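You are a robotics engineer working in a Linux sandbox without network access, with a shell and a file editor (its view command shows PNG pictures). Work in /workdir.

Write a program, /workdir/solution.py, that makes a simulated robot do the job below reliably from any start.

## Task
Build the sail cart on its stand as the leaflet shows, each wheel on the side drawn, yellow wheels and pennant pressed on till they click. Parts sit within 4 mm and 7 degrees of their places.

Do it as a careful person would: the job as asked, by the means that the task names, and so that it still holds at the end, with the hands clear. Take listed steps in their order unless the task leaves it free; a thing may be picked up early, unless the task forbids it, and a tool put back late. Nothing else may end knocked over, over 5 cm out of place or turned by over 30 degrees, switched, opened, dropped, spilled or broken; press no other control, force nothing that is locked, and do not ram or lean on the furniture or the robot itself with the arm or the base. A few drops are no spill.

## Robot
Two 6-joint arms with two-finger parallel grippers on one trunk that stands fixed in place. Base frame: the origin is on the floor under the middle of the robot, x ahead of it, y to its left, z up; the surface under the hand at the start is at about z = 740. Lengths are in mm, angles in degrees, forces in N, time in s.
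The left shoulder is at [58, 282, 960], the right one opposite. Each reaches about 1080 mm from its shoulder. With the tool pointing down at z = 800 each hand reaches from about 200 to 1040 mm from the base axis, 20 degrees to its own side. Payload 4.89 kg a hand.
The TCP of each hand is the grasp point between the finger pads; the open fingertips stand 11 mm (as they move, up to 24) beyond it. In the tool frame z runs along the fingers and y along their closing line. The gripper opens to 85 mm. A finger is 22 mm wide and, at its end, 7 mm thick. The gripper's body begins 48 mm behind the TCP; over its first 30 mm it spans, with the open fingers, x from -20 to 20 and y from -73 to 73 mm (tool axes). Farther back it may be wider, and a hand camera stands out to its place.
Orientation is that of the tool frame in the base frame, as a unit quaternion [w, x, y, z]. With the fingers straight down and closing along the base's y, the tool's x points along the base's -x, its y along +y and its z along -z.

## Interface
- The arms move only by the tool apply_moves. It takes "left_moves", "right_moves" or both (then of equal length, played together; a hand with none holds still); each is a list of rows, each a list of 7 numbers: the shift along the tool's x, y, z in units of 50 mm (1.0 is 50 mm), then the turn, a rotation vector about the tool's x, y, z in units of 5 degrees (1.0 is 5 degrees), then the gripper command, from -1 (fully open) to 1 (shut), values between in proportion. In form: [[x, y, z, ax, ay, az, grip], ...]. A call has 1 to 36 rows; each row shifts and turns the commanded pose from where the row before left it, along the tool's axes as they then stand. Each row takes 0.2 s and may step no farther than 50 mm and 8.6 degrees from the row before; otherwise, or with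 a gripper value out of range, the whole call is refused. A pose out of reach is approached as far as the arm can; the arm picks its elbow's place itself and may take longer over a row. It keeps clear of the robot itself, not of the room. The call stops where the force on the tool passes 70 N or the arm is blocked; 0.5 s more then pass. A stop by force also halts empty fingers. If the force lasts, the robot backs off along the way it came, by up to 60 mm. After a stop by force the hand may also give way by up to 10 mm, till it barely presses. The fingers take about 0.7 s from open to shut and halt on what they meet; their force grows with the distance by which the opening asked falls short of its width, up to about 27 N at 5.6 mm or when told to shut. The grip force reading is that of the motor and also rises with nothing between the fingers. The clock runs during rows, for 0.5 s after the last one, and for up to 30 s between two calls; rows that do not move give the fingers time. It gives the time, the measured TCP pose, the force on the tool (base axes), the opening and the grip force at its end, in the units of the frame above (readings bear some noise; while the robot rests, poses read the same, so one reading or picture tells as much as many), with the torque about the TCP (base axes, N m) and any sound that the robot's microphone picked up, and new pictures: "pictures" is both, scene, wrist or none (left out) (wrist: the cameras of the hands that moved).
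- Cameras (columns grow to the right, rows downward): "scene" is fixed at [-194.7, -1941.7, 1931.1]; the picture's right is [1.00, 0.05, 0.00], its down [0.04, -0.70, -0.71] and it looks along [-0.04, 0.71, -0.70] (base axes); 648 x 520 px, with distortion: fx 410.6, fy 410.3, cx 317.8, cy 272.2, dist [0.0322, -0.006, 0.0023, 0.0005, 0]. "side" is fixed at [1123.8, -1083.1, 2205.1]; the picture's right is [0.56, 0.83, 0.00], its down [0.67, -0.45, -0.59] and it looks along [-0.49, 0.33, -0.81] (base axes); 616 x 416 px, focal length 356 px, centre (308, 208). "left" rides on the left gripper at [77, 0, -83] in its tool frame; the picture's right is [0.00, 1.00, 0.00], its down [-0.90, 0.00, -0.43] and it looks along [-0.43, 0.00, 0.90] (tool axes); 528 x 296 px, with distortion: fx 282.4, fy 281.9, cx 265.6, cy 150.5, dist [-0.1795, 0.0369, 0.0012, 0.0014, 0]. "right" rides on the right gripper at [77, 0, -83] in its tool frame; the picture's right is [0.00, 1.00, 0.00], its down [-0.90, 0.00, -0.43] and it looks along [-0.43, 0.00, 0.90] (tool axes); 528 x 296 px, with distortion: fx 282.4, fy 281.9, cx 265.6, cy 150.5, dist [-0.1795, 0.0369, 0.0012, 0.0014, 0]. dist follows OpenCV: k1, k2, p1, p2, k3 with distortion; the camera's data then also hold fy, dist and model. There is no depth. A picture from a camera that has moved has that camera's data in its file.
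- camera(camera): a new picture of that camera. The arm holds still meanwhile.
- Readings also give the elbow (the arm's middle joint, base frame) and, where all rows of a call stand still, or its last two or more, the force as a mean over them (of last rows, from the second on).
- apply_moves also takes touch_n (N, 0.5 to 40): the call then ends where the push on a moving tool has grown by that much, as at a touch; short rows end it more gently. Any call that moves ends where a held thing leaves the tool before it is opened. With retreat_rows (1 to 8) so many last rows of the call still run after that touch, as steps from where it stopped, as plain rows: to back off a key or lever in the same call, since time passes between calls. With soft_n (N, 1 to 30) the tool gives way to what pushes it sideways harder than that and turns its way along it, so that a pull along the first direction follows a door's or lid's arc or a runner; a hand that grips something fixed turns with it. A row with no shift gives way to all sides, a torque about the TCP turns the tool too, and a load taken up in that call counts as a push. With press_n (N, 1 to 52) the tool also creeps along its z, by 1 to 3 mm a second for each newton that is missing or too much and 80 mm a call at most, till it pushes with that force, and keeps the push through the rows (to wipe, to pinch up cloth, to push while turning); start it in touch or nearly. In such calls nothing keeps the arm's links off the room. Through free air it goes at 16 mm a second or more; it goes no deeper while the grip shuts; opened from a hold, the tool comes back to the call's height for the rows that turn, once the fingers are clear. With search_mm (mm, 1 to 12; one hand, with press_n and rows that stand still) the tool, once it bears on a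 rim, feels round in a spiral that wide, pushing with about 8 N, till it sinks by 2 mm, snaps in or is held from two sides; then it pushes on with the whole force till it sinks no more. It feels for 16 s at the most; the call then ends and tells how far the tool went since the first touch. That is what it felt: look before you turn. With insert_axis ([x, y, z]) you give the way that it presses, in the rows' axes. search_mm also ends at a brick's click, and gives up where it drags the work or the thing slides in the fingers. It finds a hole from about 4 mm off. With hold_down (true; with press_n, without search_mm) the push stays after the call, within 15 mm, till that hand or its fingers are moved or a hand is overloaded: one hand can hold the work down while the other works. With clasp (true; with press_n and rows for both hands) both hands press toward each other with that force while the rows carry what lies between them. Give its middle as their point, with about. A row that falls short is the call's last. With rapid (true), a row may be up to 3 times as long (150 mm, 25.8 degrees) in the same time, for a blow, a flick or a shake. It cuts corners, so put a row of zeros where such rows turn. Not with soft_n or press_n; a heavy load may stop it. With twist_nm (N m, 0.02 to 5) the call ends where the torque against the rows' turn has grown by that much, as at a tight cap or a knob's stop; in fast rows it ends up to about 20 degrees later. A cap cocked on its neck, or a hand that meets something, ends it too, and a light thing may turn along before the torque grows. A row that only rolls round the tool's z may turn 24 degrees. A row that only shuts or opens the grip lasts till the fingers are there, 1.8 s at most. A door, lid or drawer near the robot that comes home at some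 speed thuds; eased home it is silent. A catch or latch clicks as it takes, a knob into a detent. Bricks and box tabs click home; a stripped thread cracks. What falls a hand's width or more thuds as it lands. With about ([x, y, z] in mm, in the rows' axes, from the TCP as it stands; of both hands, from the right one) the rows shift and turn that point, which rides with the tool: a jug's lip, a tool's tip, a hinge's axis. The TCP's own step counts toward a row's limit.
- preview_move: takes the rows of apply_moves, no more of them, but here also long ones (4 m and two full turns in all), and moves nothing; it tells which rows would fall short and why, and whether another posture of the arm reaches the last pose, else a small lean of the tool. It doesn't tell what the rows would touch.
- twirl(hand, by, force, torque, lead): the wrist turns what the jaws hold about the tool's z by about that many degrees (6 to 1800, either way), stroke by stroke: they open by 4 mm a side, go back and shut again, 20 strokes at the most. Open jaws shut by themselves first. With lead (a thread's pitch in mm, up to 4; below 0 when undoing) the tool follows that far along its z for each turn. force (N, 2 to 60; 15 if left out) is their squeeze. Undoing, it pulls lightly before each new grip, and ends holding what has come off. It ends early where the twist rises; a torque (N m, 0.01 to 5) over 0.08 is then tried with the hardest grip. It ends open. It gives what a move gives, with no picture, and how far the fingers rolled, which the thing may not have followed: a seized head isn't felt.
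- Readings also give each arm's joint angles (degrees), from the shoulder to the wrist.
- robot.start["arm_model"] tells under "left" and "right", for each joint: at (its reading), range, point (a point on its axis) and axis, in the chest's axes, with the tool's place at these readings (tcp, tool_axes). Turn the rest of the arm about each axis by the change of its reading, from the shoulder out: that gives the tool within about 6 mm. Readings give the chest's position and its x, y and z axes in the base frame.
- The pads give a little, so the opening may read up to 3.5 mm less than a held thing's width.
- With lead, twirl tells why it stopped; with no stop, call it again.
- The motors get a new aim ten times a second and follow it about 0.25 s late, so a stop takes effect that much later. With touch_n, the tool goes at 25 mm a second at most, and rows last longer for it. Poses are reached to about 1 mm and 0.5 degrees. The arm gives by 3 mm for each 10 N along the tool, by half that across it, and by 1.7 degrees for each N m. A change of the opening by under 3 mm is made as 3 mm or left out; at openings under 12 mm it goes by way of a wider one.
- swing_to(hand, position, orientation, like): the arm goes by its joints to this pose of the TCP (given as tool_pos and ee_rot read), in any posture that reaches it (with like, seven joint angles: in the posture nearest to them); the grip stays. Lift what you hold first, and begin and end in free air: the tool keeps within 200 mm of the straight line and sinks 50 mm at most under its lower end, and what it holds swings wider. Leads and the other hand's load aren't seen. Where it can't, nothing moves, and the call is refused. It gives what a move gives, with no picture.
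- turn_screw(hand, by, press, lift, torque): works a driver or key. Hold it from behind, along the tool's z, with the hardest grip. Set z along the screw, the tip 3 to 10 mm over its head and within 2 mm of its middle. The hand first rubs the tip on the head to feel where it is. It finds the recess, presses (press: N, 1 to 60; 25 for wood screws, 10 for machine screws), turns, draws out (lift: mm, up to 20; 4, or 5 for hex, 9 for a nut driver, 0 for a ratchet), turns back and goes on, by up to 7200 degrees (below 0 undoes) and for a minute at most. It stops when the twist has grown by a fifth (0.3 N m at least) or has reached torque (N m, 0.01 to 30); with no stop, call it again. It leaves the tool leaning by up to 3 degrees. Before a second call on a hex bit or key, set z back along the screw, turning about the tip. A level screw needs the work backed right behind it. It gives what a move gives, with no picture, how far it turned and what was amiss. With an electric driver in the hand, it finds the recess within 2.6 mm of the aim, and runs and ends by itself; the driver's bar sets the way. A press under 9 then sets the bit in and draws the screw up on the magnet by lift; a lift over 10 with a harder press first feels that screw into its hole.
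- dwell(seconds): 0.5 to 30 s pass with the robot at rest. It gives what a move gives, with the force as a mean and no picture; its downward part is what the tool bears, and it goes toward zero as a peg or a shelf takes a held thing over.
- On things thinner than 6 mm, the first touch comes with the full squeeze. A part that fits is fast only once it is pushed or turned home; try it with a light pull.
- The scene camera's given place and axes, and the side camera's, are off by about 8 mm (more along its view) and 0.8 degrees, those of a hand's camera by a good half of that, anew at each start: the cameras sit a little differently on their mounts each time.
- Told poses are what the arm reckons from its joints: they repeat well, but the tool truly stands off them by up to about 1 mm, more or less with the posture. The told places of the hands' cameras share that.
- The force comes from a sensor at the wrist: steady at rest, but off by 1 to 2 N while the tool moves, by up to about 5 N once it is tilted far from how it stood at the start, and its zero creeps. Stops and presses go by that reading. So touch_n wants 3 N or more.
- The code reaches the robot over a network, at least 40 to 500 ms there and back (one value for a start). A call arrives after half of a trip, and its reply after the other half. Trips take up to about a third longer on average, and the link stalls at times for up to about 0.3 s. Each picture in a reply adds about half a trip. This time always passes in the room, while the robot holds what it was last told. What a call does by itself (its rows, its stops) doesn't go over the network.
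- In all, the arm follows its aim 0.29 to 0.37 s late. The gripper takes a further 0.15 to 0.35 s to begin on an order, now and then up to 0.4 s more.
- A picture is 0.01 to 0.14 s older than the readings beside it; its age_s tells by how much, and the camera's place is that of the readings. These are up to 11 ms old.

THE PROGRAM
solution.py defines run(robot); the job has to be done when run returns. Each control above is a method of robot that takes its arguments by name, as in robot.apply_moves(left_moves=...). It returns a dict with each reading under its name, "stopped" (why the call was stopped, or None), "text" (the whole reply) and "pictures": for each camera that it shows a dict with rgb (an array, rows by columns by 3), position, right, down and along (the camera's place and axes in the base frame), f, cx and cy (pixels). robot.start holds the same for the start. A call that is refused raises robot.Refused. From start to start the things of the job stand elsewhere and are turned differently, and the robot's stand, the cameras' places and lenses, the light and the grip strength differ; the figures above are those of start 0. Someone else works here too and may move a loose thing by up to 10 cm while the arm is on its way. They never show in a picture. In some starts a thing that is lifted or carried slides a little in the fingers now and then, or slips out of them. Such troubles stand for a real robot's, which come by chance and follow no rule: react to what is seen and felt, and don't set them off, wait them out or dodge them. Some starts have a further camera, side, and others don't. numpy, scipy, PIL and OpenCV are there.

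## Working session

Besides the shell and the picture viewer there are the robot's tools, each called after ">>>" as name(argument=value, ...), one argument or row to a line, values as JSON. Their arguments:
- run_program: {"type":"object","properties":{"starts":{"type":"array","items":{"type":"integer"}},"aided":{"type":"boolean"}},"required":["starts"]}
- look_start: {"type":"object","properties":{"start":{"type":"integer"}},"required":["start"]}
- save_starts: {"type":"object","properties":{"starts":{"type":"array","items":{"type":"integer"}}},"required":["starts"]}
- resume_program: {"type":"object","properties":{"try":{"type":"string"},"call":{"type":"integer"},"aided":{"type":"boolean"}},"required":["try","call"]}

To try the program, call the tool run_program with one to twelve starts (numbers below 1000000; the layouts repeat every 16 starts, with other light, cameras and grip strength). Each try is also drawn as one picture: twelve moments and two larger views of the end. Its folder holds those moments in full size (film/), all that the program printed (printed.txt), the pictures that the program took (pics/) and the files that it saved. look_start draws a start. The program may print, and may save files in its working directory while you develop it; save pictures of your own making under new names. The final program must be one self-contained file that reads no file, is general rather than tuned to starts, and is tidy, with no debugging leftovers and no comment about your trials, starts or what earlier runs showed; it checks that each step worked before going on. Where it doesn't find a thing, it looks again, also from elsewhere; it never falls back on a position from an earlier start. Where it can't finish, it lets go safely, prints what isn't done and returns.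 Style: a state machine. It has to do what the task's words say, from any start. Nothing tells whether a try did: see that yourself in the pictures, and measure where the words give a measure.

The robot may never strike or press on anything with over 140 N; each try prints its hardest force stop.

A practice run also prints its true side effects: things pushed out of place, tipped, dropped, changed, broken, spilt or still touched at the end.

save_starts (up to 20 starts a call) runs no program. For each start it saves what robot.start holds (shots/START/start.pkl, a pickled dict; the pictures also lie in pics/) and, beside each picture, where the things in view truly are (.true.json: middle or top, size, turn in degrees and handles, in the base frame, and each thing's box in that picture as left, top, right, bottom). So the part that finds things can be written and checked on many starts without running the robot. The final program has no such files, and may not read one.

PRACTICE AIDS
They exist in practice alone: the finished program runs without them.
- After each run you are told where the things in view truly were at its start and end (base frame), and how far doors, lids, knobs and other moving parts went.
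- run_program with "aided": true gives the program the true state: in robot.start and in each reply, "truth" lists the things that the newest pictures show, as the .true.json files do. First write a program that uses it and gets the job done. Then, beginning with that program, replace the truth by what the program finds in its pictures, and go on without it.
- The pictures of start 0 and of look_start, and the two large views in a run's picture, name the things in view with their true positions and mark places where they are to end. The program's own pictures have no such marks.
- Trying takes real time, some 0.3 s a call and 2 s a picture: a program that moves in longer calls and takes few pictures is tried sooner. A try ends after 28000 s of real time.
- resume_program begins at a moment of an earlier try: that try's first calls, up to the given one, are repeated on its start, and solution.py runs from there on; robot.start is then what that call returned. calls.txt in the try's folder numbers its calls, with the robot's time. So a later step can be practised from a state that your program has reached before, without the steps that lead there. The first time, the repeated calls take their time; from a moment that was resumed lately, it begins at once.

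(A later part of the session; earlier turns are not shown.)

```bash
cd /workdir; cat src/1_geo.py
```

```text
"""Builds the sail cart as its leaflet shows: axles, beads, yellow wheels, seat, nose, mast, sail, pennant.

Every thing is modelled by convex pieces. The hand cameras are calibrated on the chassis, and the models are
fitted to the edges in their pictures. A planner picks grasps, hand-overs and paths that keep clear of the rest.
The state machine at the end of the file runs the steps and checks each. Lengths are in mm, angles in degrees.
"""
from functools import cached_property, lru_cache

import cv2
import numpy as np
from scipy.spatial import ConvexHull
from scipy.spatial.transform import Rotation

# ---------------------------------------------------------------- geometry

X, Y, Z = np.eye(3)


def norm(v):
    return np.linalg.norm(v, axis=-1)


def unit(v):
    return np.asarray(v, float) / (norm(v)[..., None] + 1e-12)


def angle(a, b):
    return np.degrees(np.arccos(np.clip((unit(a) * unit(b)).sum(-1), -1, 1)))


def turn(axis, degrees):
    return Rotation.from_rotvec(np.multiply.outer(degrees, axis), degrees=True).as_matrix()


def turn_onto(a, b):
    """The least turn that takes the direction a to b."""
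    axis = np.cross(a, b)
    return turn(unit(axis if norm(axis) > 1e-6 else np.cross(a, (0.6, 0.8, 0.1))), angle(a, b))


def rotvec(R):
    return Rotation.from_matrix(R).as_rotvec(degrees=True)


def pose(position=(0, 0, 0), rotation=np.eye(3)):
    """One pose, or a stack of them, as 4 x 4 matrices."""
    T = np.zeros(np.broadcast_shapes(np.shape(position)[:-1], np.shape(rotation)[:-2]) + (4, 4))
    T[..., :3, :3], T[..., :3, 3], T[..., 3, 3] = rotation, position, 1
    return T


def inv(T):
    return np.linalg.inv(T)


def apply(T, points):
    points = np.asarray(points, float)
    if points.ndim == 1:
        return T[..., :3, :3] @ points + T[..., :3, 3]
    return points @ np.swapaxes(T[..., :3, :3], -1, -2) + T[..., None, :3, 3]


def twist(v):
    """The pose for three shifts and three turns."""
    return pose(v[:3], turn(v[3:], 1))


def untwist(T):
    return np.concatenate([T[..., :3, 3], rotvec(T[..., :3, :3])], -1)


def box(x, y, z):
    return np.array([[a, b, c] for a in x for b in y for c in z], float)


def ring(radius, z, n):
    a = np.arange(n) * 2 * np.pi / n
    radius *= 2 / (1 + np.cos(np.pi / n))
    return np.c_[radius * np.cos(a), radius * np.sin(a), np.full(n, z)]


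def lathe(n, *profile):
    return np.vstack([ring(radius, z, n) for radius, z in profile])


def rectangle(x, y, z):
    return box(x, y, [z])[[0, 1, 3, 2]]


class Solid:
    """A convex piece of a thing: its corners, face planes and edges."""

    def __init__(self, points, colour=None, grain=3.):
        hull = ConvexHull(points)
        planes = hull.equations
        face = (np.abs(planes[:, None] - planes[None]).max(2) < 1e-5).argmax(1)
        self.colour, self.grain, self.volume = colour, grain, hull.volume
        self.points, self.planes = points[hull.vertices], planes[np.unique(face)]
        self.low, self.high = points.min(0), points.max(0)
        self.middle, self.radius = (self.low + self.high) / 2, norm(self.high - self.low) / 2
        self.edges = np.array([[*points[np.delete(hull.simplices[i], k)], planes[i, :3], planes[j, :3]]
                               for i, near in enumerate(hull.neighbors) for k, j in enumerate(near)
                               if i < j and face[i] != face[j]])

    def heights(self, points):
        return points @ self.planes[:, :3].T + self.planes[:, 3]

    @cached_property
    def cloud(self):
        """Points all over the surface."""
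        axes = [np.arange(a + 0.4, b + self.grain / 2, self.grain) for a, b in zip(self.low, self.high)]
        grid = np.stack(np.meshgrid(*axes), -1).reshape(-1, 3)
        heights = self.heights(grid)
        grid -= self.planes[heights.argmax(1), :3] * heights.max(1)[:, None]
        grid = grid[(np.abs(heights.max(1)) < self.grain / 2) & (self.heights(grid).max(1) < 0.05)]
        lines = [np.linspace(a, b, int(norm(b - a) / self.grain) + 2)[1:-1] for a, b, m, n in self.edges if m @ n < 0.8]
        return np.vstack([self.points, grid, *lines])

    def hides(self, eye, points, margin):
        """Which of the points the piece, grown by margin, hides from the eye."""
        sight, centre = points - eye, self.middle - eye
        nearest = np.clip(sight @ centre / (sight * sight).sum(1), 0, 1)[:, None] * sight
        hidden = norm(nearest - centre) < self.radius + 2 * max(margin, 0)
        if hidden.any():
            a, b = self.heights(eye) - margin, self.heights(points[hidden]) - margin
            t = a / (a - b + 1e-12)
            enter, leave = np.where(b < a, t, 0).max(1), np.where(b >= a, t, 1).min(1)
            hidden[hidden] = np.maximum(enter, 0) < np.minimum(leave, 1)
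        return hidden


class Shape:
    """Convex pieces, and the rims of holes as (outline, face normal)."""

    def __init__(self, solids, rims=()):
        self.solids = solids
        edges = [solid.edges for solid in solids]
        edges += [[[a, b, n, n] for a, b in zip(line, np.roll(line, 1, 0))] for line, n in rims]
        self.owner = np.concatenate([np.full(len(e), i) for i, e in enumerate(edges)])
        self.edges = np.vstack(edges)
        self.sharp = ((self.edges[:, 2] * self.edges[:, 3]).sum(1) < 0.8) | (self.owner >= len(solids))
        self.points = np.vstack([solid.points for solid in solids])
        self.low, self.high = self.points.min(0), self.points.max(0)
        self.middle, self.radius = (self.low + self.high) / 2, norm(self.high - self.low) / 2

    @cached_property
    def cloud(self):
        return np.vstack([solid.cloud for solid in self.solids])

    def gaps(self, points, cap):
        """How far each point is outside the shape (never more than it truly is), up to cap."""
        result = np.full(len(points), float(cap))
        near = np.flatnonzero(((points > self.low - cap) & (points < self.high + cap)).all(1))
        for solid in self.solids if len(near) else ():
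            outside = norm(np.maximum(np.maximum(solid.low - points[near], points[near] - solid.high), 0))
            close, outside = near[outside < cap], outside[outside < cap]
            gap = np.maximum(solid.heights(points[close]).max(1), np.where(outside > 0, outside, -np.inf))
            result[close] = np.minimum(result[close], gap)
        return result

    def visible(self, eye, spacing):
        """Points on the edges seen from the eye: place, edge direction, outward side (of outlines), piece."""
        a, b, n0, n1 = self.edges.transpose(1, 0, 2)
        sight = eye - (a + b) / 2
        f0, f1 = (n0 * unit(sight)).sum(1), (n1 * unit(sight)).sum(1)
        outline = (f0 > 0) != (f1 > 0)
        keep = np.flatnonzero(outline | (self.sharp & (np.minimum(f0, f1) > 0.12)))
        seen = norm(np.cross(b - a, sight)) / norm(sight) ** 2
        count = np.round(seen[keep] / spacing + 0.3).astype(int)
        e = np.repeat(keep, count)
        along = (np.arange(len(e)) - np.repeat(np.cumsum(count) - count, count) + 0.5) / np.repeat(count, count)
        points = a[e] + (b - a)[e] * along[:, None]
        free = np.ones(len(e), bool)
        for i, solid in enumerate(self.solids):
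            free &= (self.owner[e] == i) | ~solid.hides(eye, points, -0.1)
        e = e[free]
        return points[free], unit(b - a)[e], (n0 + n1)[e] * outline[e, None], self.owner[e]


def gaps(points, bodies, cap=20.):
    """How far each point is from the nearest of the bodies, given as (shape, pose), up to cap."""
    flat = points.reshape(-1, 3)
    result = np.full(len(flat), float(cap))
    low, high = flat.min(0) - cap, flat.max(0) + cap
    for shape, T in bodies:
        corners = apply(T, shape.points)
        if (corners.min(0) < high).all() and (corners.max(0) > low).all():
            result = np.minimum(result, shape.gaps((flat - T[:3, 3]) @ T[:3, :3], cap))
    return result.reshape(points.shape[:-1])


def hidden(eye, points, bodies, margin=0.):
    """Which of the points the bodies hide from the eye."""
    result = np.zeros(len(points), bool)
    for shape, T in bodies:
        back = inv(T)
        local_eye, local = apply(back, eye), apply(back, points)
        for solid in shape.solids:
            result |= solid.hides(local_eye, local, margin)
    return result
```

```bash
cd /workdir; cat src/2_models.py src/3_kin.py
```

```text
# ---------------------------------------------------------------- the hand, the board and the parts

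TABLE_Z, BOARD_Z, DECK_Z = 740., 751., 799.
CAMERA = pose((77, 0, -83), turn(Y, -25.5) @ turn(Z, 90))
DOWN = turn(Y, 180)
ACROSS = turn(X, -90)


def fingertip(opening):
    """How far the fingertips stand beyond the TCP."""
    return np.sqrt(57.3 ** 2 - (opening / 2 - 5.1) ** 2) - 32.8


def link(half_width, radius, *joints):
    return np.vstack([ring(radius, 0, 8)[:, [2, 0, 1]] + (x, y, z) for y, z in joints for x in (-half_width, half_width)])


@lru_cache(None)
def pads(opening):
    h, t = opening / 2, fingertip(opening)
    return Shape([Solid(box((-11, 11), (s * h, s * (h + 6.7)), (t - 37.5, t))) for s in (-1, 1)])


@lru_cache(None)
def knuckles(opening):
    h, t = opening / 2, fingertip(opening)
    crank = np.radians(34) - np.arcsin((h - 5.1) / 57.3)
    drive = (30.6 + 31.7 * np.cos(crank), 31.7 * np.sin(crank) - 83.5)
    pieces = [(box((-7.5, 7.5), (h + 6.7, h + 13.5), (t - 40, t - 4)), 3.),
              (link(14, 6.5, (h + 7.7, t - 45), (h + 25.6, t - 50.8), drive, (30.6, -83.5)), 6.),
              (link(19.5, 6, (h + 7.7, t - 45), (13.2, -77.5)), 6.)]
    return Shape([Solid(points * (1, s, 1), grain=grain) for points, grain in pieces for s in (-1, 1)])


HOUSING = [Solid(np.vstack([box((-20, 20), (-20, 20), [-48]), box((-20, 20), (-43, 43), (-72, -95))]), grain=6.),
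           Solid(lathe(12, (39, -82), (40, -200)), grain=12.),
           Solid(box((-57, -35), (-20, 20), (-123, -82)), grain=8.),
           Solid(apply(CAMERA, box((-18, 18), (-14, 14), (-33, -4))), grain=6.),
           Solid(link(6, 6, (35, -124), (78, -104))[:, [1, 0, 2]], grain=8.)]


@lru_cache(None)
def gripper(opening):
    return Shape(pads(opening).solids + knuckles(opening).solids + HOUSING)


def spread(width, room=7):
    """The opening with which the fingers go round a thing of this width."""
    return int(max(round(width + 2 * room), 16))


# The cart's frame lies in the middle of the deck's top, x towards the nose, y to the yellow wheels' side.
AXLE_X, AXLE_Z, SEAT_X, NOSE_X, MAST_X, MAST_Z = (60., -60.), -18., -50., 68., 18., -8.
DECK = Solid(box((-90, 90), (-22, 22), (-12, 0)), 'wood')
SOCKET = Solid(box((6, 30), (-12, 12), (0, 12)), 'brown')
TUBES = [Solid(lathe(20, (6.5, -28), (6.5, 28)) @ ACROSS.T + (x, 0, AXLE_Z), 'teal') for x in AXLE_X]
CHASSIS = Shape([DECK, SOCKET, *TUBES],
                [(rectangle((13.75, 22.25), (-4.25, 4.25), 12), Z), (rectangle((-60.3, -39.7), (-5.25, 5.25), 0), Z),
                 (rectangle((62.75, 73.25), (-10.3, 10.3), 0), Z)])
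STAND = Shape([Solid(box((-40, 40), (-30, 30), (-48, -7)), 'wood')])
CHASSIS_ON_STAND = Shape(CHASSIS.solids + STAND.solids, [(e[:2], Z) for e in CHASSIS.edges[CHASSIS.owner > 3]])
BOARD = Shape([Solid(box((-420, 420), (-170, 170), (-59, -48)))])
TABLE = Shape([Solid(box((-640, 640), (-210, 600), (-100, -59)))])
HOLDERS = Shape([Solid(box((173, 207), (-94, -66), (-48, -38)), 'wood'), Solid(box((256, 284), (-97, -63), (-48, -38)), 'wood'),
                 Solid(box((177, 203), (87, 113), (-48, -27)), 'wood')])
PINS = Shape([Solid(box((x - r, x + r), (y - r, y + r), (-48, top)), 'wood')
              for x, y, r, top in [(355, -80, 2.5, -41), (-297, 30, 2.5, -41), (-350, 30, 2.5, -41), (310, 70, 4, -20)]])
LABEL = Shape([Solid(box((-57, 57), (-168, -145), (-49, -47.8)))])
LEAFLET = Shape([Solid(np.vstack([box((-290, 290), (190, 430), [-59]), box((-290, 290), (325, 430), [215])]))])
WALL = Shape([Solid(box((-760, -670), (-900, 600), (-100, 700)))])
MAST_HOME, SAIL_HOME = pose((190, 100, -48)), pose((310, 70, -48), turn(Z, -90))


class Kind:
    """A kind of part: its shape, the colour to find it by, and where it may be gripped.

    A site is (middle of the contact, closing axis, width, cost, holds), and a hold is (how far the contact is
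    behind the fingertips, how far off the pads' middle, cost).
    """

    def __init__(self, name, shape, colour, sites, is_round=False):
        self.name, self.shape, self.colour, self.sites, self.is_round = name, shape, colour, sites, is_round
        self.spins = pose(rotation=turn(Z, np.arange(0, 360 if is_round else 1, 15)))
        self.marked = [solid for solid in shape.solids if solid.colour == colour] or shape.solids
        self.centre = np.average([s.points.mean(0) for s in shape.solids], 0, [s.volume for s in shape.solids])

    @cached_property
    def rests(self):
        """The directions, in the part's frame, that can point up while it lies still; upright comes first."""
        hull, ups = Solid(self.shape.points), [Z]
        heights = hull.heights(self.centre)
        for plane, height in zip(hull.planes, heights):
            up = -plane[:3]
            up = np.array([np.hypot(*up[:2]), 0, up[2]]) if self.is_round else up
            if hull.heights(self.centre - plane[:3] * height).max() < 1.5 and angle(ups, up).min() > 14:
                ups.append(up)
        return np.array(ups)

    @cached_property
    def grasps(self):
        """Tool poses in the part's frame, with their widths and costs; a round part's spins are left out."""
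        found = []
        for middle, closing, width, site_cost, holds in self.sites:
            closing = unit(closing)
            first = unit(np.cross(closing, X if abs(closing[1]) > 0.5 else Y))
            for y in (closing,) if self.is_round and not closing[2] else (closing, -closing):
                for z in turn(y, np.arange(0, 360, 15)) @ first:
                    x = np.cross(y, z)
                    for depth, offset, cost in holds:
                        for side in {offset, -offset}:
                            G = pose(middle - z * (fingertip(width) - depth) - x * side, np.c_[x, y, z])
                            cloud = apply(inv(G), self.shape.cloud)
                            if (gripper(round(width + 3.4)).gaps(cloud, 2).min() > 1.2 and all(
                                    gripper(spread(width)).gaps(cloud + Z * back, 3).min() > 2 for back in (0, 15, 30))):
                                found.append((G, width, site_cost + cost))
        return tuple(np.array(column) for column in zip(*found))


def sail_panels():
    x = np.array([-9.4, -0.3, 5.5, 8.5, 8.5, 5.5, -0.3, -9.4])
    low, high = np.linspace(-62.3, 62.3, 8), np.linspace(-44.1, 44.1, 8)
    return [Solid(np.array([[x[k] - t, y[k], z] for k in (i, i + 1) for t in (0, 1.2) for y, z in ((low, 3.5), (high, 100.3))]),
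                  'blue' if i % 2 else None) for i in range(7)]


LOW_HOLDS = [(4.5, 0, 0.3), (9, 0, 0), (4.5, 6, 0.8)]
FULL_HOLDS = [(11, 0, 0), (5, 0, 0.6)]
END_HOLDS = [(2.5, 0, 0), (7, 8.5, 0)]
AXLE = Kind('axle', Shape([Solid(lathe(36, (25.8, 0.2), (25.8, 12.4)), 'red'), Solid(lathe(20, (6.8, 12.4), (6.8, 25)), 'red'),
                           Solid(lathe(12, (2.5, 25), (2.5, 104)), 'wood')]), 'red',
            [((0, 0, 6.3), Y, 52, 0, LOW_HOLDS), ((0, 0, 48), Y, 5, 0.2, [(12, 0, 0)]), ((0, 0, 68), Y, 5, 0.2, [(12, 0, 0)]),
             ((0, 0, 88), Y, 5, 0.8, [(12, 0, 0)])], True)
BEAD = Kind('bead', Shape([Solid(lathe(20, (6.9, 0.1), (6.9, 11.9)), 'white')], [(ring(3, 0.1, 12), -Z), (ring(3, 11.9, 12), Z)]), 'white',
            [((0, 0, 6), Y, 14, 0, [(4.5, 0, 0.2), (8, 0, 0), (4.5, 6, 0.6)]), ((0, 0, 2.5), Y, 14, 0.7, END_HOLDS),
             ((0, 0, 9.5), Y, 14, 0.7, END_HOLDS)], True)
WHEEL = Kind('yellow wheel', Shape([Solid(lathe(36, (25.9, 0.3), (25.9, 12.7)), 'yellow')], [(ring(2.85, 0.3, 12), -Z)]), 'yellow',
             [((0, 0, 6.5), Y, 52, 0, LOW_HOLDS), ((17, 0, 6.5), Z, 13, 0.2, [(7, 0, 0)])], True)
SEAT = Kind('seat', Shape([Solid(box((-18, 18), (-17, 17), (0, 11.7)), 'green'), Solid(box((-10, 10), (-5, 5), (-8.7, 0)), 'green'),
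                           Solid(np.vstack([box((-17.7, -10.9), (-17, 17), [11.7]), box((-24, -17.4), (-17, 17), [38])]), 'green')]), 'green',
            [((-3, 0, 7), Y, 34, 0, [(4.5, 0, 0), (9, 0, 0)]), ((-18.3, 0, 28), (0.97, 0, 0.24), 6.5, 0.6, [(8, 0, 0)]),
             ((-17.5, 0, 26), Y, 34, 1.2, [(6, 0, 0)]), ((8, 0, 1.5), Z, 20.5, 1.5, [(6, 0, 0)])])
NOSE = Kind('nose', Shape([Solid(np.vstack([box((-16, 7.8), (-19, 19), (0, 18)), box([34.2], (-5, 5), (0, 4.7))]), 'purple'),
                           Solid(box((-4.9, 4.9), (-10, 10), (-9, 0)), 'purple')]), 'purple',
            [((-3, 0, 9), Y, 38, 0, [(6, 0, 0), (11, 0, 0.1)]), ((0, 0, 4.5), Z, 27, 1, [(8, 0, 0)]),
             ((9.1, 0, 2.5), X, 50, 3, [(5, 0, 0)]), ((0, 0, -5), Y, 20, 1.5, [(3, 0, 0), (8, 8, 0)])])
MAST = Kind('mast', Shape([Solid(np.vstack([box((-4, 4), (-4, 4), (0, 166.5)), box((-3, 3), (-3, 3), [169.8])]), 'timber'),
                           Solid(box((-8, 8), (-8, 8), (36, 47)), 'timber'), Solid(lathe(12, (1.95, 169.8), (1.95, 178)), 'timber')]), 'timber',
            [((0, 0, z), closing, 8, cost, [(12, 0, 0)]) for z, cost in ((16, 1), (70, 0), (105, 0), (150, 0.2)) for closing in (X, Y)])
SAIL = Kind('sail', Shape([Solid(box((-7.5, 7.5), (-7.5, 7.5), (0, 120)), 'wood'), *sail_panels()],
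                          [(rectangle((-4.4, 4.4), (-4.4, 4.4), 120), Z)]), 'blue',
            [((0, 0, 112), Y, 15, 0, [(9, 0, 0), (6, 4, 0.3), (12, 4, 0.1)]), ((0, 0, 112), X, 15, 0.3, [(9, 0, 0), (6, 4, 0.3)]),
             *[((-3, 0, z), Y, 15, 1, [(5, 0, 0)]) for z in (30, 70)],
             *[((-5.5, 46 * s, 50), (0.87, 0.49 * s, 0.04), 1.2, 3, [(6, 0, 0)]) for s in (-1, 1)]])
PENNANT = Kind('pennant', Shape([Solid(lathe(20, (6.9, 0), (6.9, 17), (3.8, 20)), 'orange'),
                                 Solid(np.array([[x, y, z] for y in (-1, 1) for x, z in ((6, 3.5), (6, 18), (32.5, 11))], float), 'orange')]),
               'orange', [((0, 0, 10), Z, 20, 0.5, [(5.5, 0, 0), (5.5, 4.5, 0.1), (9, 4.5, 0.1)]), ((0, 0, 10), Y, 14, 0, [(6, 0, 0), (6, 4.5, 0.2)]),
                          ((15, 0, 11), Y, 2, 0.4, [(5, 0, 0), (9, 6, 0), (5, 5, 0.1)])])


# ---------------------------------------------------------------- the arms' kinematics

SIDE = {'left': 1, 'right': -1}
OTHER = {'left': 'right', 'right': 'left'}
UPPER_ARM, FOREARM, WRIST_LINK, WRIST_OFFSET, HAND_LENGTH = 425., 392., 100., 134., 242.
JOINT_LOW, JOINT_HIGH = np.array([-100, -60, 16, -30, 18, -171]), np.array([100, 105, 155, 262, 162, 171])


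def shoulder(hand):
    return np.array([60., 420. * SIDE[hand], 960.])


def joints_for(hand, T):
    """The six joint angles for tool poses; a pose out of reach gives a straight elbow."""
    s, x, z = SIDE[hand], T[..., :3, 0], T[..., :3, 2]
    w = T[..., :3, 3] - HAND_LENGTH * z - shoulder(hand)
    out = np.sqrt(np.maximum(w[..., 0] ** 2 + w[..., 1] ** 2 - WRIST_OFFSET ** 2, 1))
    heading = np.arctan2(w[..., 1], w[..., 0]) + s * np.arctan2(WRIST_OFFSET, out)
    ahead = np.stack([np.cos(heading), np.sin(heading), 0 * heading], -1)
    across = np.cross(Z, ahead)
    wrist = unit(np.cross(z, across))
    r, h = out - WRIST_LINK * (wrist * ahead).sum(-1), w[..., 2] - WRIST_LINK * wrist[..., 2]
    elbow = np.arccos(np.clip((r * r + h * h - UPPER_ARM ** 2 - FOREARM ** 2) / (2 * UPPER_ARM * FOREARM), -1, 1))
    lift = np.arctan2(r, h) - np.arctan2(FOREARM * np.sin(elbow), UPPER_ARM + FOREARM * np.cos(elbow))
    pitch = lift + elbow - np.arctan2(-wrist[..., 2], (wrist * ahead).sum(-1))
    swing = np.pi / 2 + np.arcsin(np.clip(s * (z * across).sum(-1), -1, 1))
    roll = np.arctan2(s * (np.cross(wrist, x) * z).sum(-1), -(wrist * x).sum(-1))
    return np.degrees(np.stack([-s * heading, lift, elbow, pitch, swing, roll], -1))


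def arm_at(hand, joints):
    """Tool poses for joint angles, and the corners of the arm's chain from the shoulder to the wrist."""
    s = SIDE[hand]
    base, lift, elbow, pitch, swing, roll = np.moveaxis(np.radians(joints), -1, 0)[..., None]
    ahead = np.cos(base) * X - s * np.sin(base) * Y
    across = np.cross(Z, ahead)
    wrist = np.cos(lift + elbow - pitch) * ahead - np.sin(lift + elbow - pitch) * Z
    z = np.sin(swing) * np.cross(across, wrist) - s * np.cos(swing) * across
    x = -np.cos(roll) * wrist + s * np.sin(roll) * np.cross(z, wrist)
    inward = -s * WRIST_OFFSET * across
    chain = np.cumsum(np.stack([shoulder(hand) + inward, UPPER_ARM * (np.sin(lift) * ahead + np.cos(lift) * Z), -inward,
                                FOREARM * (np.sin(lift + elbow) * ahead + np.cos(lift + elbow) * Z), inward,
                                WRIST_LINK * wrist], -2), -2)
    return pose(chain[..., 5, :] + HAND_LENGTH * z, np.stack([x, np.cross(z, x), z], -1)), chain


def strain(hand, T):
    """A cost that grows as tool poses come near the joints' limits, and is infinite beyond them."""
    joints = joints_for(hand, T)
    slack = np.minimum(joints - JOINT_LOW, JOINT_HIGH - joints)
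    return np.where((slack > 0).all(-1), (np.maximum(1 - slack / 22, 0) ** 2).sum(-1), np.inf)


def arm_balls(hand, T):
    """Centres and radii of balls that cover the arm, up to the gripper's body, for tool poses."""
    chain = arm_at(hand, joints_for(hand, T))[1]
    chain = np.concatenate([chain, apply(T, [[0, 0, -110]])], -2)
    links = [(0.3, 1, 8, 60), (0, 1, 3, 62), (0, 1, 11, 48), (-0.1, 1, 4, 47), (-0.2, 1, 4, 47), (-0.2, 1, 5, 46)]
    centres = [chain[..., i, None, :] + np.linspace(a, b, n)[:, None] * (chain[..., i + 1, None, :] - chain[..., i, None, :])
               for i, (a, b, n, _) in enumerate(links)]
    return np.concatenate(centres, -2), np.concatenate([np.full(n, float(r)) for _, _, n, r in links])
```

```bash
cd /workdir; cat dev/off.py dev/base2.py; cat tr.py crop.py mk.sh; ls runs/004_start0 runs/003_start0 | head -120
```

```text
# offline tools for measuring shapes
import pickle,sys
sys.path.insert(0,'/workdir')
from dev.geo import *
from scipy.optimize import least_squares
np.set_printoptions(precision=2,suppress=True,linewidth=200)
NOM=pose([77,0,-83],turn(Y,-25.5)@np.array([[0,-1,0],[1,0,0],[0,0,1.]]))
class V:
    def __init__(s,f,hand=None):
        p=pickle.load(open(f,'rb')) if isinstance(f,str) else f
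        s.p=p; s.rgb=p['rgb']; s.img=cv2.GaussianBlur(p['rgb'].astype('float32'),(0,0),0.6)
        R=Rotation.from_matrix(np.array([p['right'],p['down'],p['along']]).T).as_matrix()
        s.told=pose(p['position'],R); s.tool=s.told@inv(NOM); s.hand=hand
        s.K=np.array([p['f'],p['fy'],p['cx'],p['cy']]); s.d=np.array(p['dist'])
        s.set(np.zeros(10))
    def set(s,c,dv=np.zeros(6)):
        s.T=s.tool@twist(dv)@NOM@twist(c[:6]); s.c=c
    def proj(s,P):
        Q=apply(inv(s.T),P); x=Q[:,0]/Q[:,2];y=Q[:,1]/Q[:,2];r=x*x+y*y
        k1,k2,p1,p2,_=s.d; k1=k1+s.c[9]*0.01; m=1+k1*r+k2*r*r
        u=x*m+2*p1*x*y+p2*(r+2*x*x); v=y*m+p1*(r+2*y*y)+2*p2*x*y
        f=1+s.c[6]*0.01
        return np.c_[u*s.K[0]*f+s.K[2]+s.c[7],v*s.K[1]*f+s.K[3]+s.c[8]]
    def ray(s,uv):
        f=1+s.c[6]*0.01
        K=np.array([[s.K[0]*f,0,s.K[2]+s.c[7]],[0,s.K[1]*f,s.K[3]+s.c[8]],[0,0,1]]);d=s.d.copy();d[0]+=s.c[9]*.01
        q=cv2.undistortPointsIter(np.array(uv,float).reshape(-1,1,2),K,d,None,None,(3,30,1e-6)).reshape(-1,2)
        return np.c_[q,np.ones(len(q))]@s.T[:3,:3].T
    def onplane(s,uv,axis,val):
        r=s.ray(uv);o=s.T[:3,3]; return o+r*((val-o[axis])/r[:,axis])[:,None]
def match(v,shape,T,R,occ=(),minG=4):
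    eye=apply(inv(T),v.T[:3,3])
    P,D,O,own=shape.visible(eye,2.5/282)
    W=apply(T,P); ok=apply(inv(v.T),W)[:,2]>20
    for sh,T2,m in occ:
        for so in sh.solids: ok&=~so.hides(apply(inv(T2),v.T[:3,3]),apply(inv(T2),W),m)
    uv=v.proj(W); ok&=(uv[:,0]>5)&(uv[:,0]<522)&(uv[:,1]>5)&(uv[:,1]<290)
    P,D,W,uv=P[ok],D[ok],W[ok],uv[ok]
    if not len(P): return P,uv,uv,uv,np.zeros(0,bool)
    t=v.proj(W+D@T[:3,:3].T*1e-3)-uv; t/=np.linalg.norm(t,axis=1)[:,None]; n=np.c_[-t[:,1],t[:,0]]
    s=np.arange(-R-1,R+1.01,0.5)
    prof=0
    for k in(-1,0,1):
        q=(uv[:,None]+s[None,:,None]*n[:,None]+k*t[:,None]).astype('float32')
        prof=prof+cv2.remap(v.img,q[...,0],q[...,1],cv2.INTER_CUBIC)/3
    g=np.linalg.norm(prof[:,2:]-prof[:,:-2],axis=2); s=s[1:-1]
    pk=(g[:,1:-1]>=g[:,:-2])&(g[:,1:-1]>g[:,2:])
    sc=np.where(pk,g[:,1:-1]*np.exp(-0.5*(s[1:-1]/(0.7*R))**2),0); k=sc.argmax(1)+1; i=np.arange(len(k))
    a,b,c=g[i,k-1],g[i,k],g[i,k+1]
    off=s[k]+0.25*(a-c)/(a-2*b+c-1e-6)
    good=(sc.max(1)>0)&(b>minG)
    return P,n,uv+off[:,None]*n,uv,good
def draw(v,items,box=None,sc=4,pts=None):
    im=v.rgb if box is None else v.rgb[box[1]:box[3],box[0]:box[2]]
    o=np.array([0,0] if box is None else box[:2])
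    im=cv2.resize(((im/255.)**0.75*255).astype('uint8'),None,fx=sc,fy=sc,interpolation=cv2.INTER_CUBIC)
    for sh,T in items:
        P=sh.visible(apply(inv(T),v.T[:3,3]),1.5/282)[0]; W=apply(T,P); W=W[apply(inv(v.T),W)[:,2]>20]
        for u in (v.proj(W)-o+0.5)*sc-0.5:
            if abs(u).max()<5000: cv2.circle(im,(int(u[0]*16),int(u[1]*16)),12,(255,0,255),-1,cv2.LINE_AA,4)
    return im
def shapefit(views,make,x0,sig,Rs=(5,3,2,1.5,1.5),occ=None,verbose=True,minG=4):
    """make(x) sets the views' cameras and returns per view a list of (shape,T); edges are re-found as lines"""
    x=np.array(x0,float);sig=np.array(sig,float)
    for R in Rs:
        M=[]
        for v,items in zip(views,make(x)):
            for j,(sh,T) in enumerate(items):
                oc=[(a,b,0.3 if False else -0.1) for k,(a,b) in enumerate(items) if k!=j]+(occ(v) if occ else [])
                P,n,e,uv,good=match(v,sh,T,R,oc,minG)
                P,n,e=P[good],n[good],e[good]
                a,b=sh.edges[:,0],sh.edges[:,1]; d=b-a
                t=np.clip(((P[:,None]-a)*d).sum(2)/(d*d).sum(1),0,1)
                k=np.linalg.norm(a+t[...,None]*d-P[:,None],axis=2).argmin(1); t=t[np.arange(len(k)),k]
                # tie the points to hull corners, which keep their order when sizes change
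                ia=np.linalg.norm(sh.raw[None]-a[k][:,None],axis=2).argmin(1); ib=np.linalg.norm(sh.raw[None]-b[k][:,None],axis=2).argmin(1)
                M.append((ia,ib,t[:,None],n,e))
        def res(x):
            out=[];m=iter(M)
            for v,items in zip(views,make(x)):
                for sh,T in items:
                    ia,ib,t,n,e=next(m)
                    out.append(((v.proj(apply(T,sh.raw[ia]*(1-t)+sh.raw[ib]*t))-e)*n).sum(1))
            return np.concatenate(out)
        for it in range(2):
            r=res(x);J=np.array([(res(x+np.eye(len(x))[i]*0.01)-r)/0.01 if sig[i]>0 else 0*r for i in range(len(x))]).T
            s=np.maximum(sig,1e-6)
            dx=np.zeros(len(x))
            for k in range(6):
                w=1/(1+((r+J@dx)/max(0.2*R,0.3))**2)/0.6**2
                H=J.T@(J*w[:,None])+np.diag(1/s**2)
                dx=-np.linalg.solve(H,J.T@(w*r)+(x-x0)/s**2)
            x=x+dx
        r=res(x)
        if verbose: print('R',R,'n',len(r),'med',np.median(abs(r)).round(3),'in0.5',(abs(r)<.5).mean().round(2))
    make(x)
    return x,np.sqrt(np.diag(np.linalg.inv(H)))
def mk(pieces,rims=()):
    s=Shape([Solid(p) for p in pieces],rims); s.raw=np.vstack(list(pieces)+[r for r,_ in rims]); return s
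import pickle
np.set_printoptions(precision=2,suppress=True,linewidth=200)
DOWN=np.diag([-1.,1,-1])
NOM=pose([77,0,-83],turn(Y,-25.5)@np.array([[0,-1,0],[1,0,0],[0,0,1.]]))
LOG=open('log.txt','w')
def log(*a): print(*a,file=LOG,flush=True)
def ori(tilt=0,yaw=0,roll=0): return turn(Z,yaw)@turn(Y,-tilt)@DOWN@turn(Z,roll)
def G(w): return float(np.clip(1-2*w/85,-1,1))
class B:
    def __init__(s,robot):
        s.r=robot; s.last=robot.start; s.g={h:G(s.last[h+'_opening']) for h in SIDE}; s.c={h:s.M(h) for h in SIDE}
    def T(s,h): return s.c[h]
    def M(s,h):
        q=s.last[h+'_ee_rot']; return pose(s.last[h+'_tool_pos'],Rotation.from_quat([*q[1:],q[0]]).as_matrix())
    def play(s,h,Ts,tag='',**k):
        rows=[];a=s.T(h)
        for T in Ts:
            d=untwist(inv(a)@T); rows.append([*map(float,d[:3]/50),*map(float,d[3:]/5),s.g[h]]); a=T
        for i in range(0,len(rows),36):
            s.last=s.r.apply_moves(**{h+'_moves':rows[i:i+36]},**k)
            if s.last['stopped']: log('STOP',s.last['stopped']);break
        e=s.M(h); s.c[h]=e if s.last['stopped'] else a
        log(tag,h,'t',s.last['t'],'at',e[:3,3],'err',e[:3,3]-a[:3,3],rotvec(e[:3,:3]@a[:3,:3].T),'F',s.last[h+'_wrist_force'],'op',s.last[h+'_opening'],s.last.get('sound',''))
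        return s.last
    def go(s,h,p,R=None,step=45,rot=8.,rest=0,**k):
        a=s.T(h)
        if R is None:R=a[:3,:3]
        rv=rotvec(a[:3,:3].T@R);d=np.array(p,float)-a[:3,3]
        n=int(max(1,np.ceil(np.linalg.norm(d)/step),np.ceil(np.linalg.norm(rv)/rot)))
        return s.play(h,[pose(a[:3,3]+d*min(i/n,1),a[:3,:3]@turn(rv,min(i/n,1))) for i in range(1,n+1+rest)],**k)
    def goj(s,h,p,R,**k):
        q,m=joints_for(h,np.array([s.T(h),pose(p,R)]))
        if m[1]<5 or abs(q[1,5])>174: log('BAD',q[1],m[1])
        n=1
        while True:
            Ts=arm_at(h,np.linspace(q[0],q[1],n+1))[0]
            d=np.array([untwist(inv(a)@b) for a,b in zip(Ts,Ts[1:])])
            if np.linalg.norm(d[:,:3],axis=1).max()<45 and np.linalg.norm(d[:,3:],axis=1).max()<8: break
            n+=1
        return s.play(h,list(Ts[1:-1])+[pose(p,R)],**k)
    def rel(s,h,d,**k): return s.go(h,s.T(h)[:3,3]+d,**k)
    def grip(s,h,w):
        s.g[h]=G(w)
        s.last=s.r.apply_moves(**{h+'_moves':[[0,0,0,0,0,0,s.g[h]]]})
        log('grip',h,w,s.last[h+'_opening'],s.last[h+'_grasp_force'],s.last['t'])
    def pic(s,h,name):
        s.last=s.r.dwell(seconds=0.5)
        p=dict(s.r.camera(camera=h)['pictures'][h]); p['reading']={k:v for k,v in s.last.items() if k!='pictures'}; p['hand']=h
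        pickle.dump(p,open(name+'.pkl','wb')); cv2.imwrite(name+'.png',p['rgb'][:,:,::-1]); return p
    def over(s,h,p,R,z=960,**k):
        a=s.T(h)[:3,3]
        if a[2]<z-5: s.go(h,[a[0],a[1],z])
        s.goj(h,[p[0],p[1],max(z,p[2])],R)
        if p[2]<z: s.go(h,p,R,**k)
    def view(s,h,name,target,dist,R,z=960):
        C=pose((0,0,0),R)@NOM
        s.over(h,np.array(target)-C[:3,2]*dist-C[:3,3],R,z); s.pic(h,name)
import json,glob,sys
for s in range(16):
    th={}
    for f in glob.glob(f'shots/{s}/pics/*.true.json'):
        for t in json.load(open(f))['things']:
            th[(t['name'],tuple(t['centre']))]=t
    print('START',s)
    for k in sorted(th):
        t=th[k]
        print('   ',t['name'],t['centre'],t['size'],t['yaw'],t['tilt'],t['foot_top_z'],{a:b for a,b in t.items() if a not in('name','centre','size','yaw','tilt','foot_top_z','box')})
import sys,numpy as np
from PIL import Image
def sheet(items,out,cols,size=(520,390),gamma=0.75):
    rows=(len(items)+cols-1)//cols
    M=Image.new('RGB',(size[0]*cols,size[1]*rows))
    for k,(f,box) in enumerate(items):
        i=Image.open(f).convert('RGB') if isinstance(f,str) else Image.fromarray(f)
        if box: i=i.crop(box)
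        s=min(size[0]/i.width,size[1]/i.height)
        i=i.rotate(180).resize((int(i.width*s),int(i.height*s)),Image.BICUBIC)
        a=(np.array(i)/255.)**gamma*255
        M.paste(Image.fromarray(a.astype('uint8')),((k%cols)*size[0],(k//cols)*size[1]))
    M.save(out)
cat dev/geo.py dev/kin.py dev/base2.py - > solution.py
runs/003_start0:
axle.pkl
axle.png
bead.pkl
bead.png
calls.txt
ch_end.pkl
ch_end.png
ch_far.pkl
ch_far.png
ch_near.pkl
ch_near.png
ch_top.pkl
ch_top.png
film
film.png
mastfoot.pkl
mastfoot.png
masttop.pkl
masttop.png
nose.pkl
nose.png
pen_a.pkl
pen_a.png
pen_b.pkl
pen_b.png
pen_top.pkl
pen_top.png
pics
printed.txt
sail.pkl
sail.png
sailside.pkl
sailside.png
sailtop.pkl
sailtop.png
seat.pkl
seat.png
solution.py
wheel.pkl
wheel.png

runs/004_start0:
calls.txt
cl0.pkl
cl0.png
cl1.pkl
cl1.png
cl2.pkl
cl2.png
cr0.pkl
cr0.png
cr1.pkl
cr1.png
cr2.pkl
cr2.png
cr3.pkl
cr3.png
cr4.pkl
cr4.png
f0.pkl
f0.png
f14.pkl
f14.png
f30.pkl
f30.png
f52.pkl
f52.png
f85.pkl
f85.png
film
film.png
gx.pkl
gx.png
gy0.pkl
gy0.png
gy0b.pkl
gy0b.png
gy14.pkl
gy14.png
gy30.pkl
gy30.png
gy52.pkl
gy52.png
gy85.pkl
gy85.png
log.txt
mast_a.pkl
mast_a.png
mast_b.pkl
mast_b.png
mast_c.pkl
mast_c.png
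mast_own.pkl
mast_own.png
nose_a.pkl
nose_a.png
nose_b.pkl
nose_b.png
nose_c.pkl
nose_c.png
nose_own.pkl
nose_own.png
pen_a.pkl
pen_a.png
pen_b.pkl
pen_b.png
pen_c.pkl
pen_c.png
pen_own.pkl
pen_own.png
pics
printed.txt
sail_a.pkl
sail_a.png
sail_b.pkl
sail_b.png
sail_c.pkl
sail_c.png
sail_own.pkl
```

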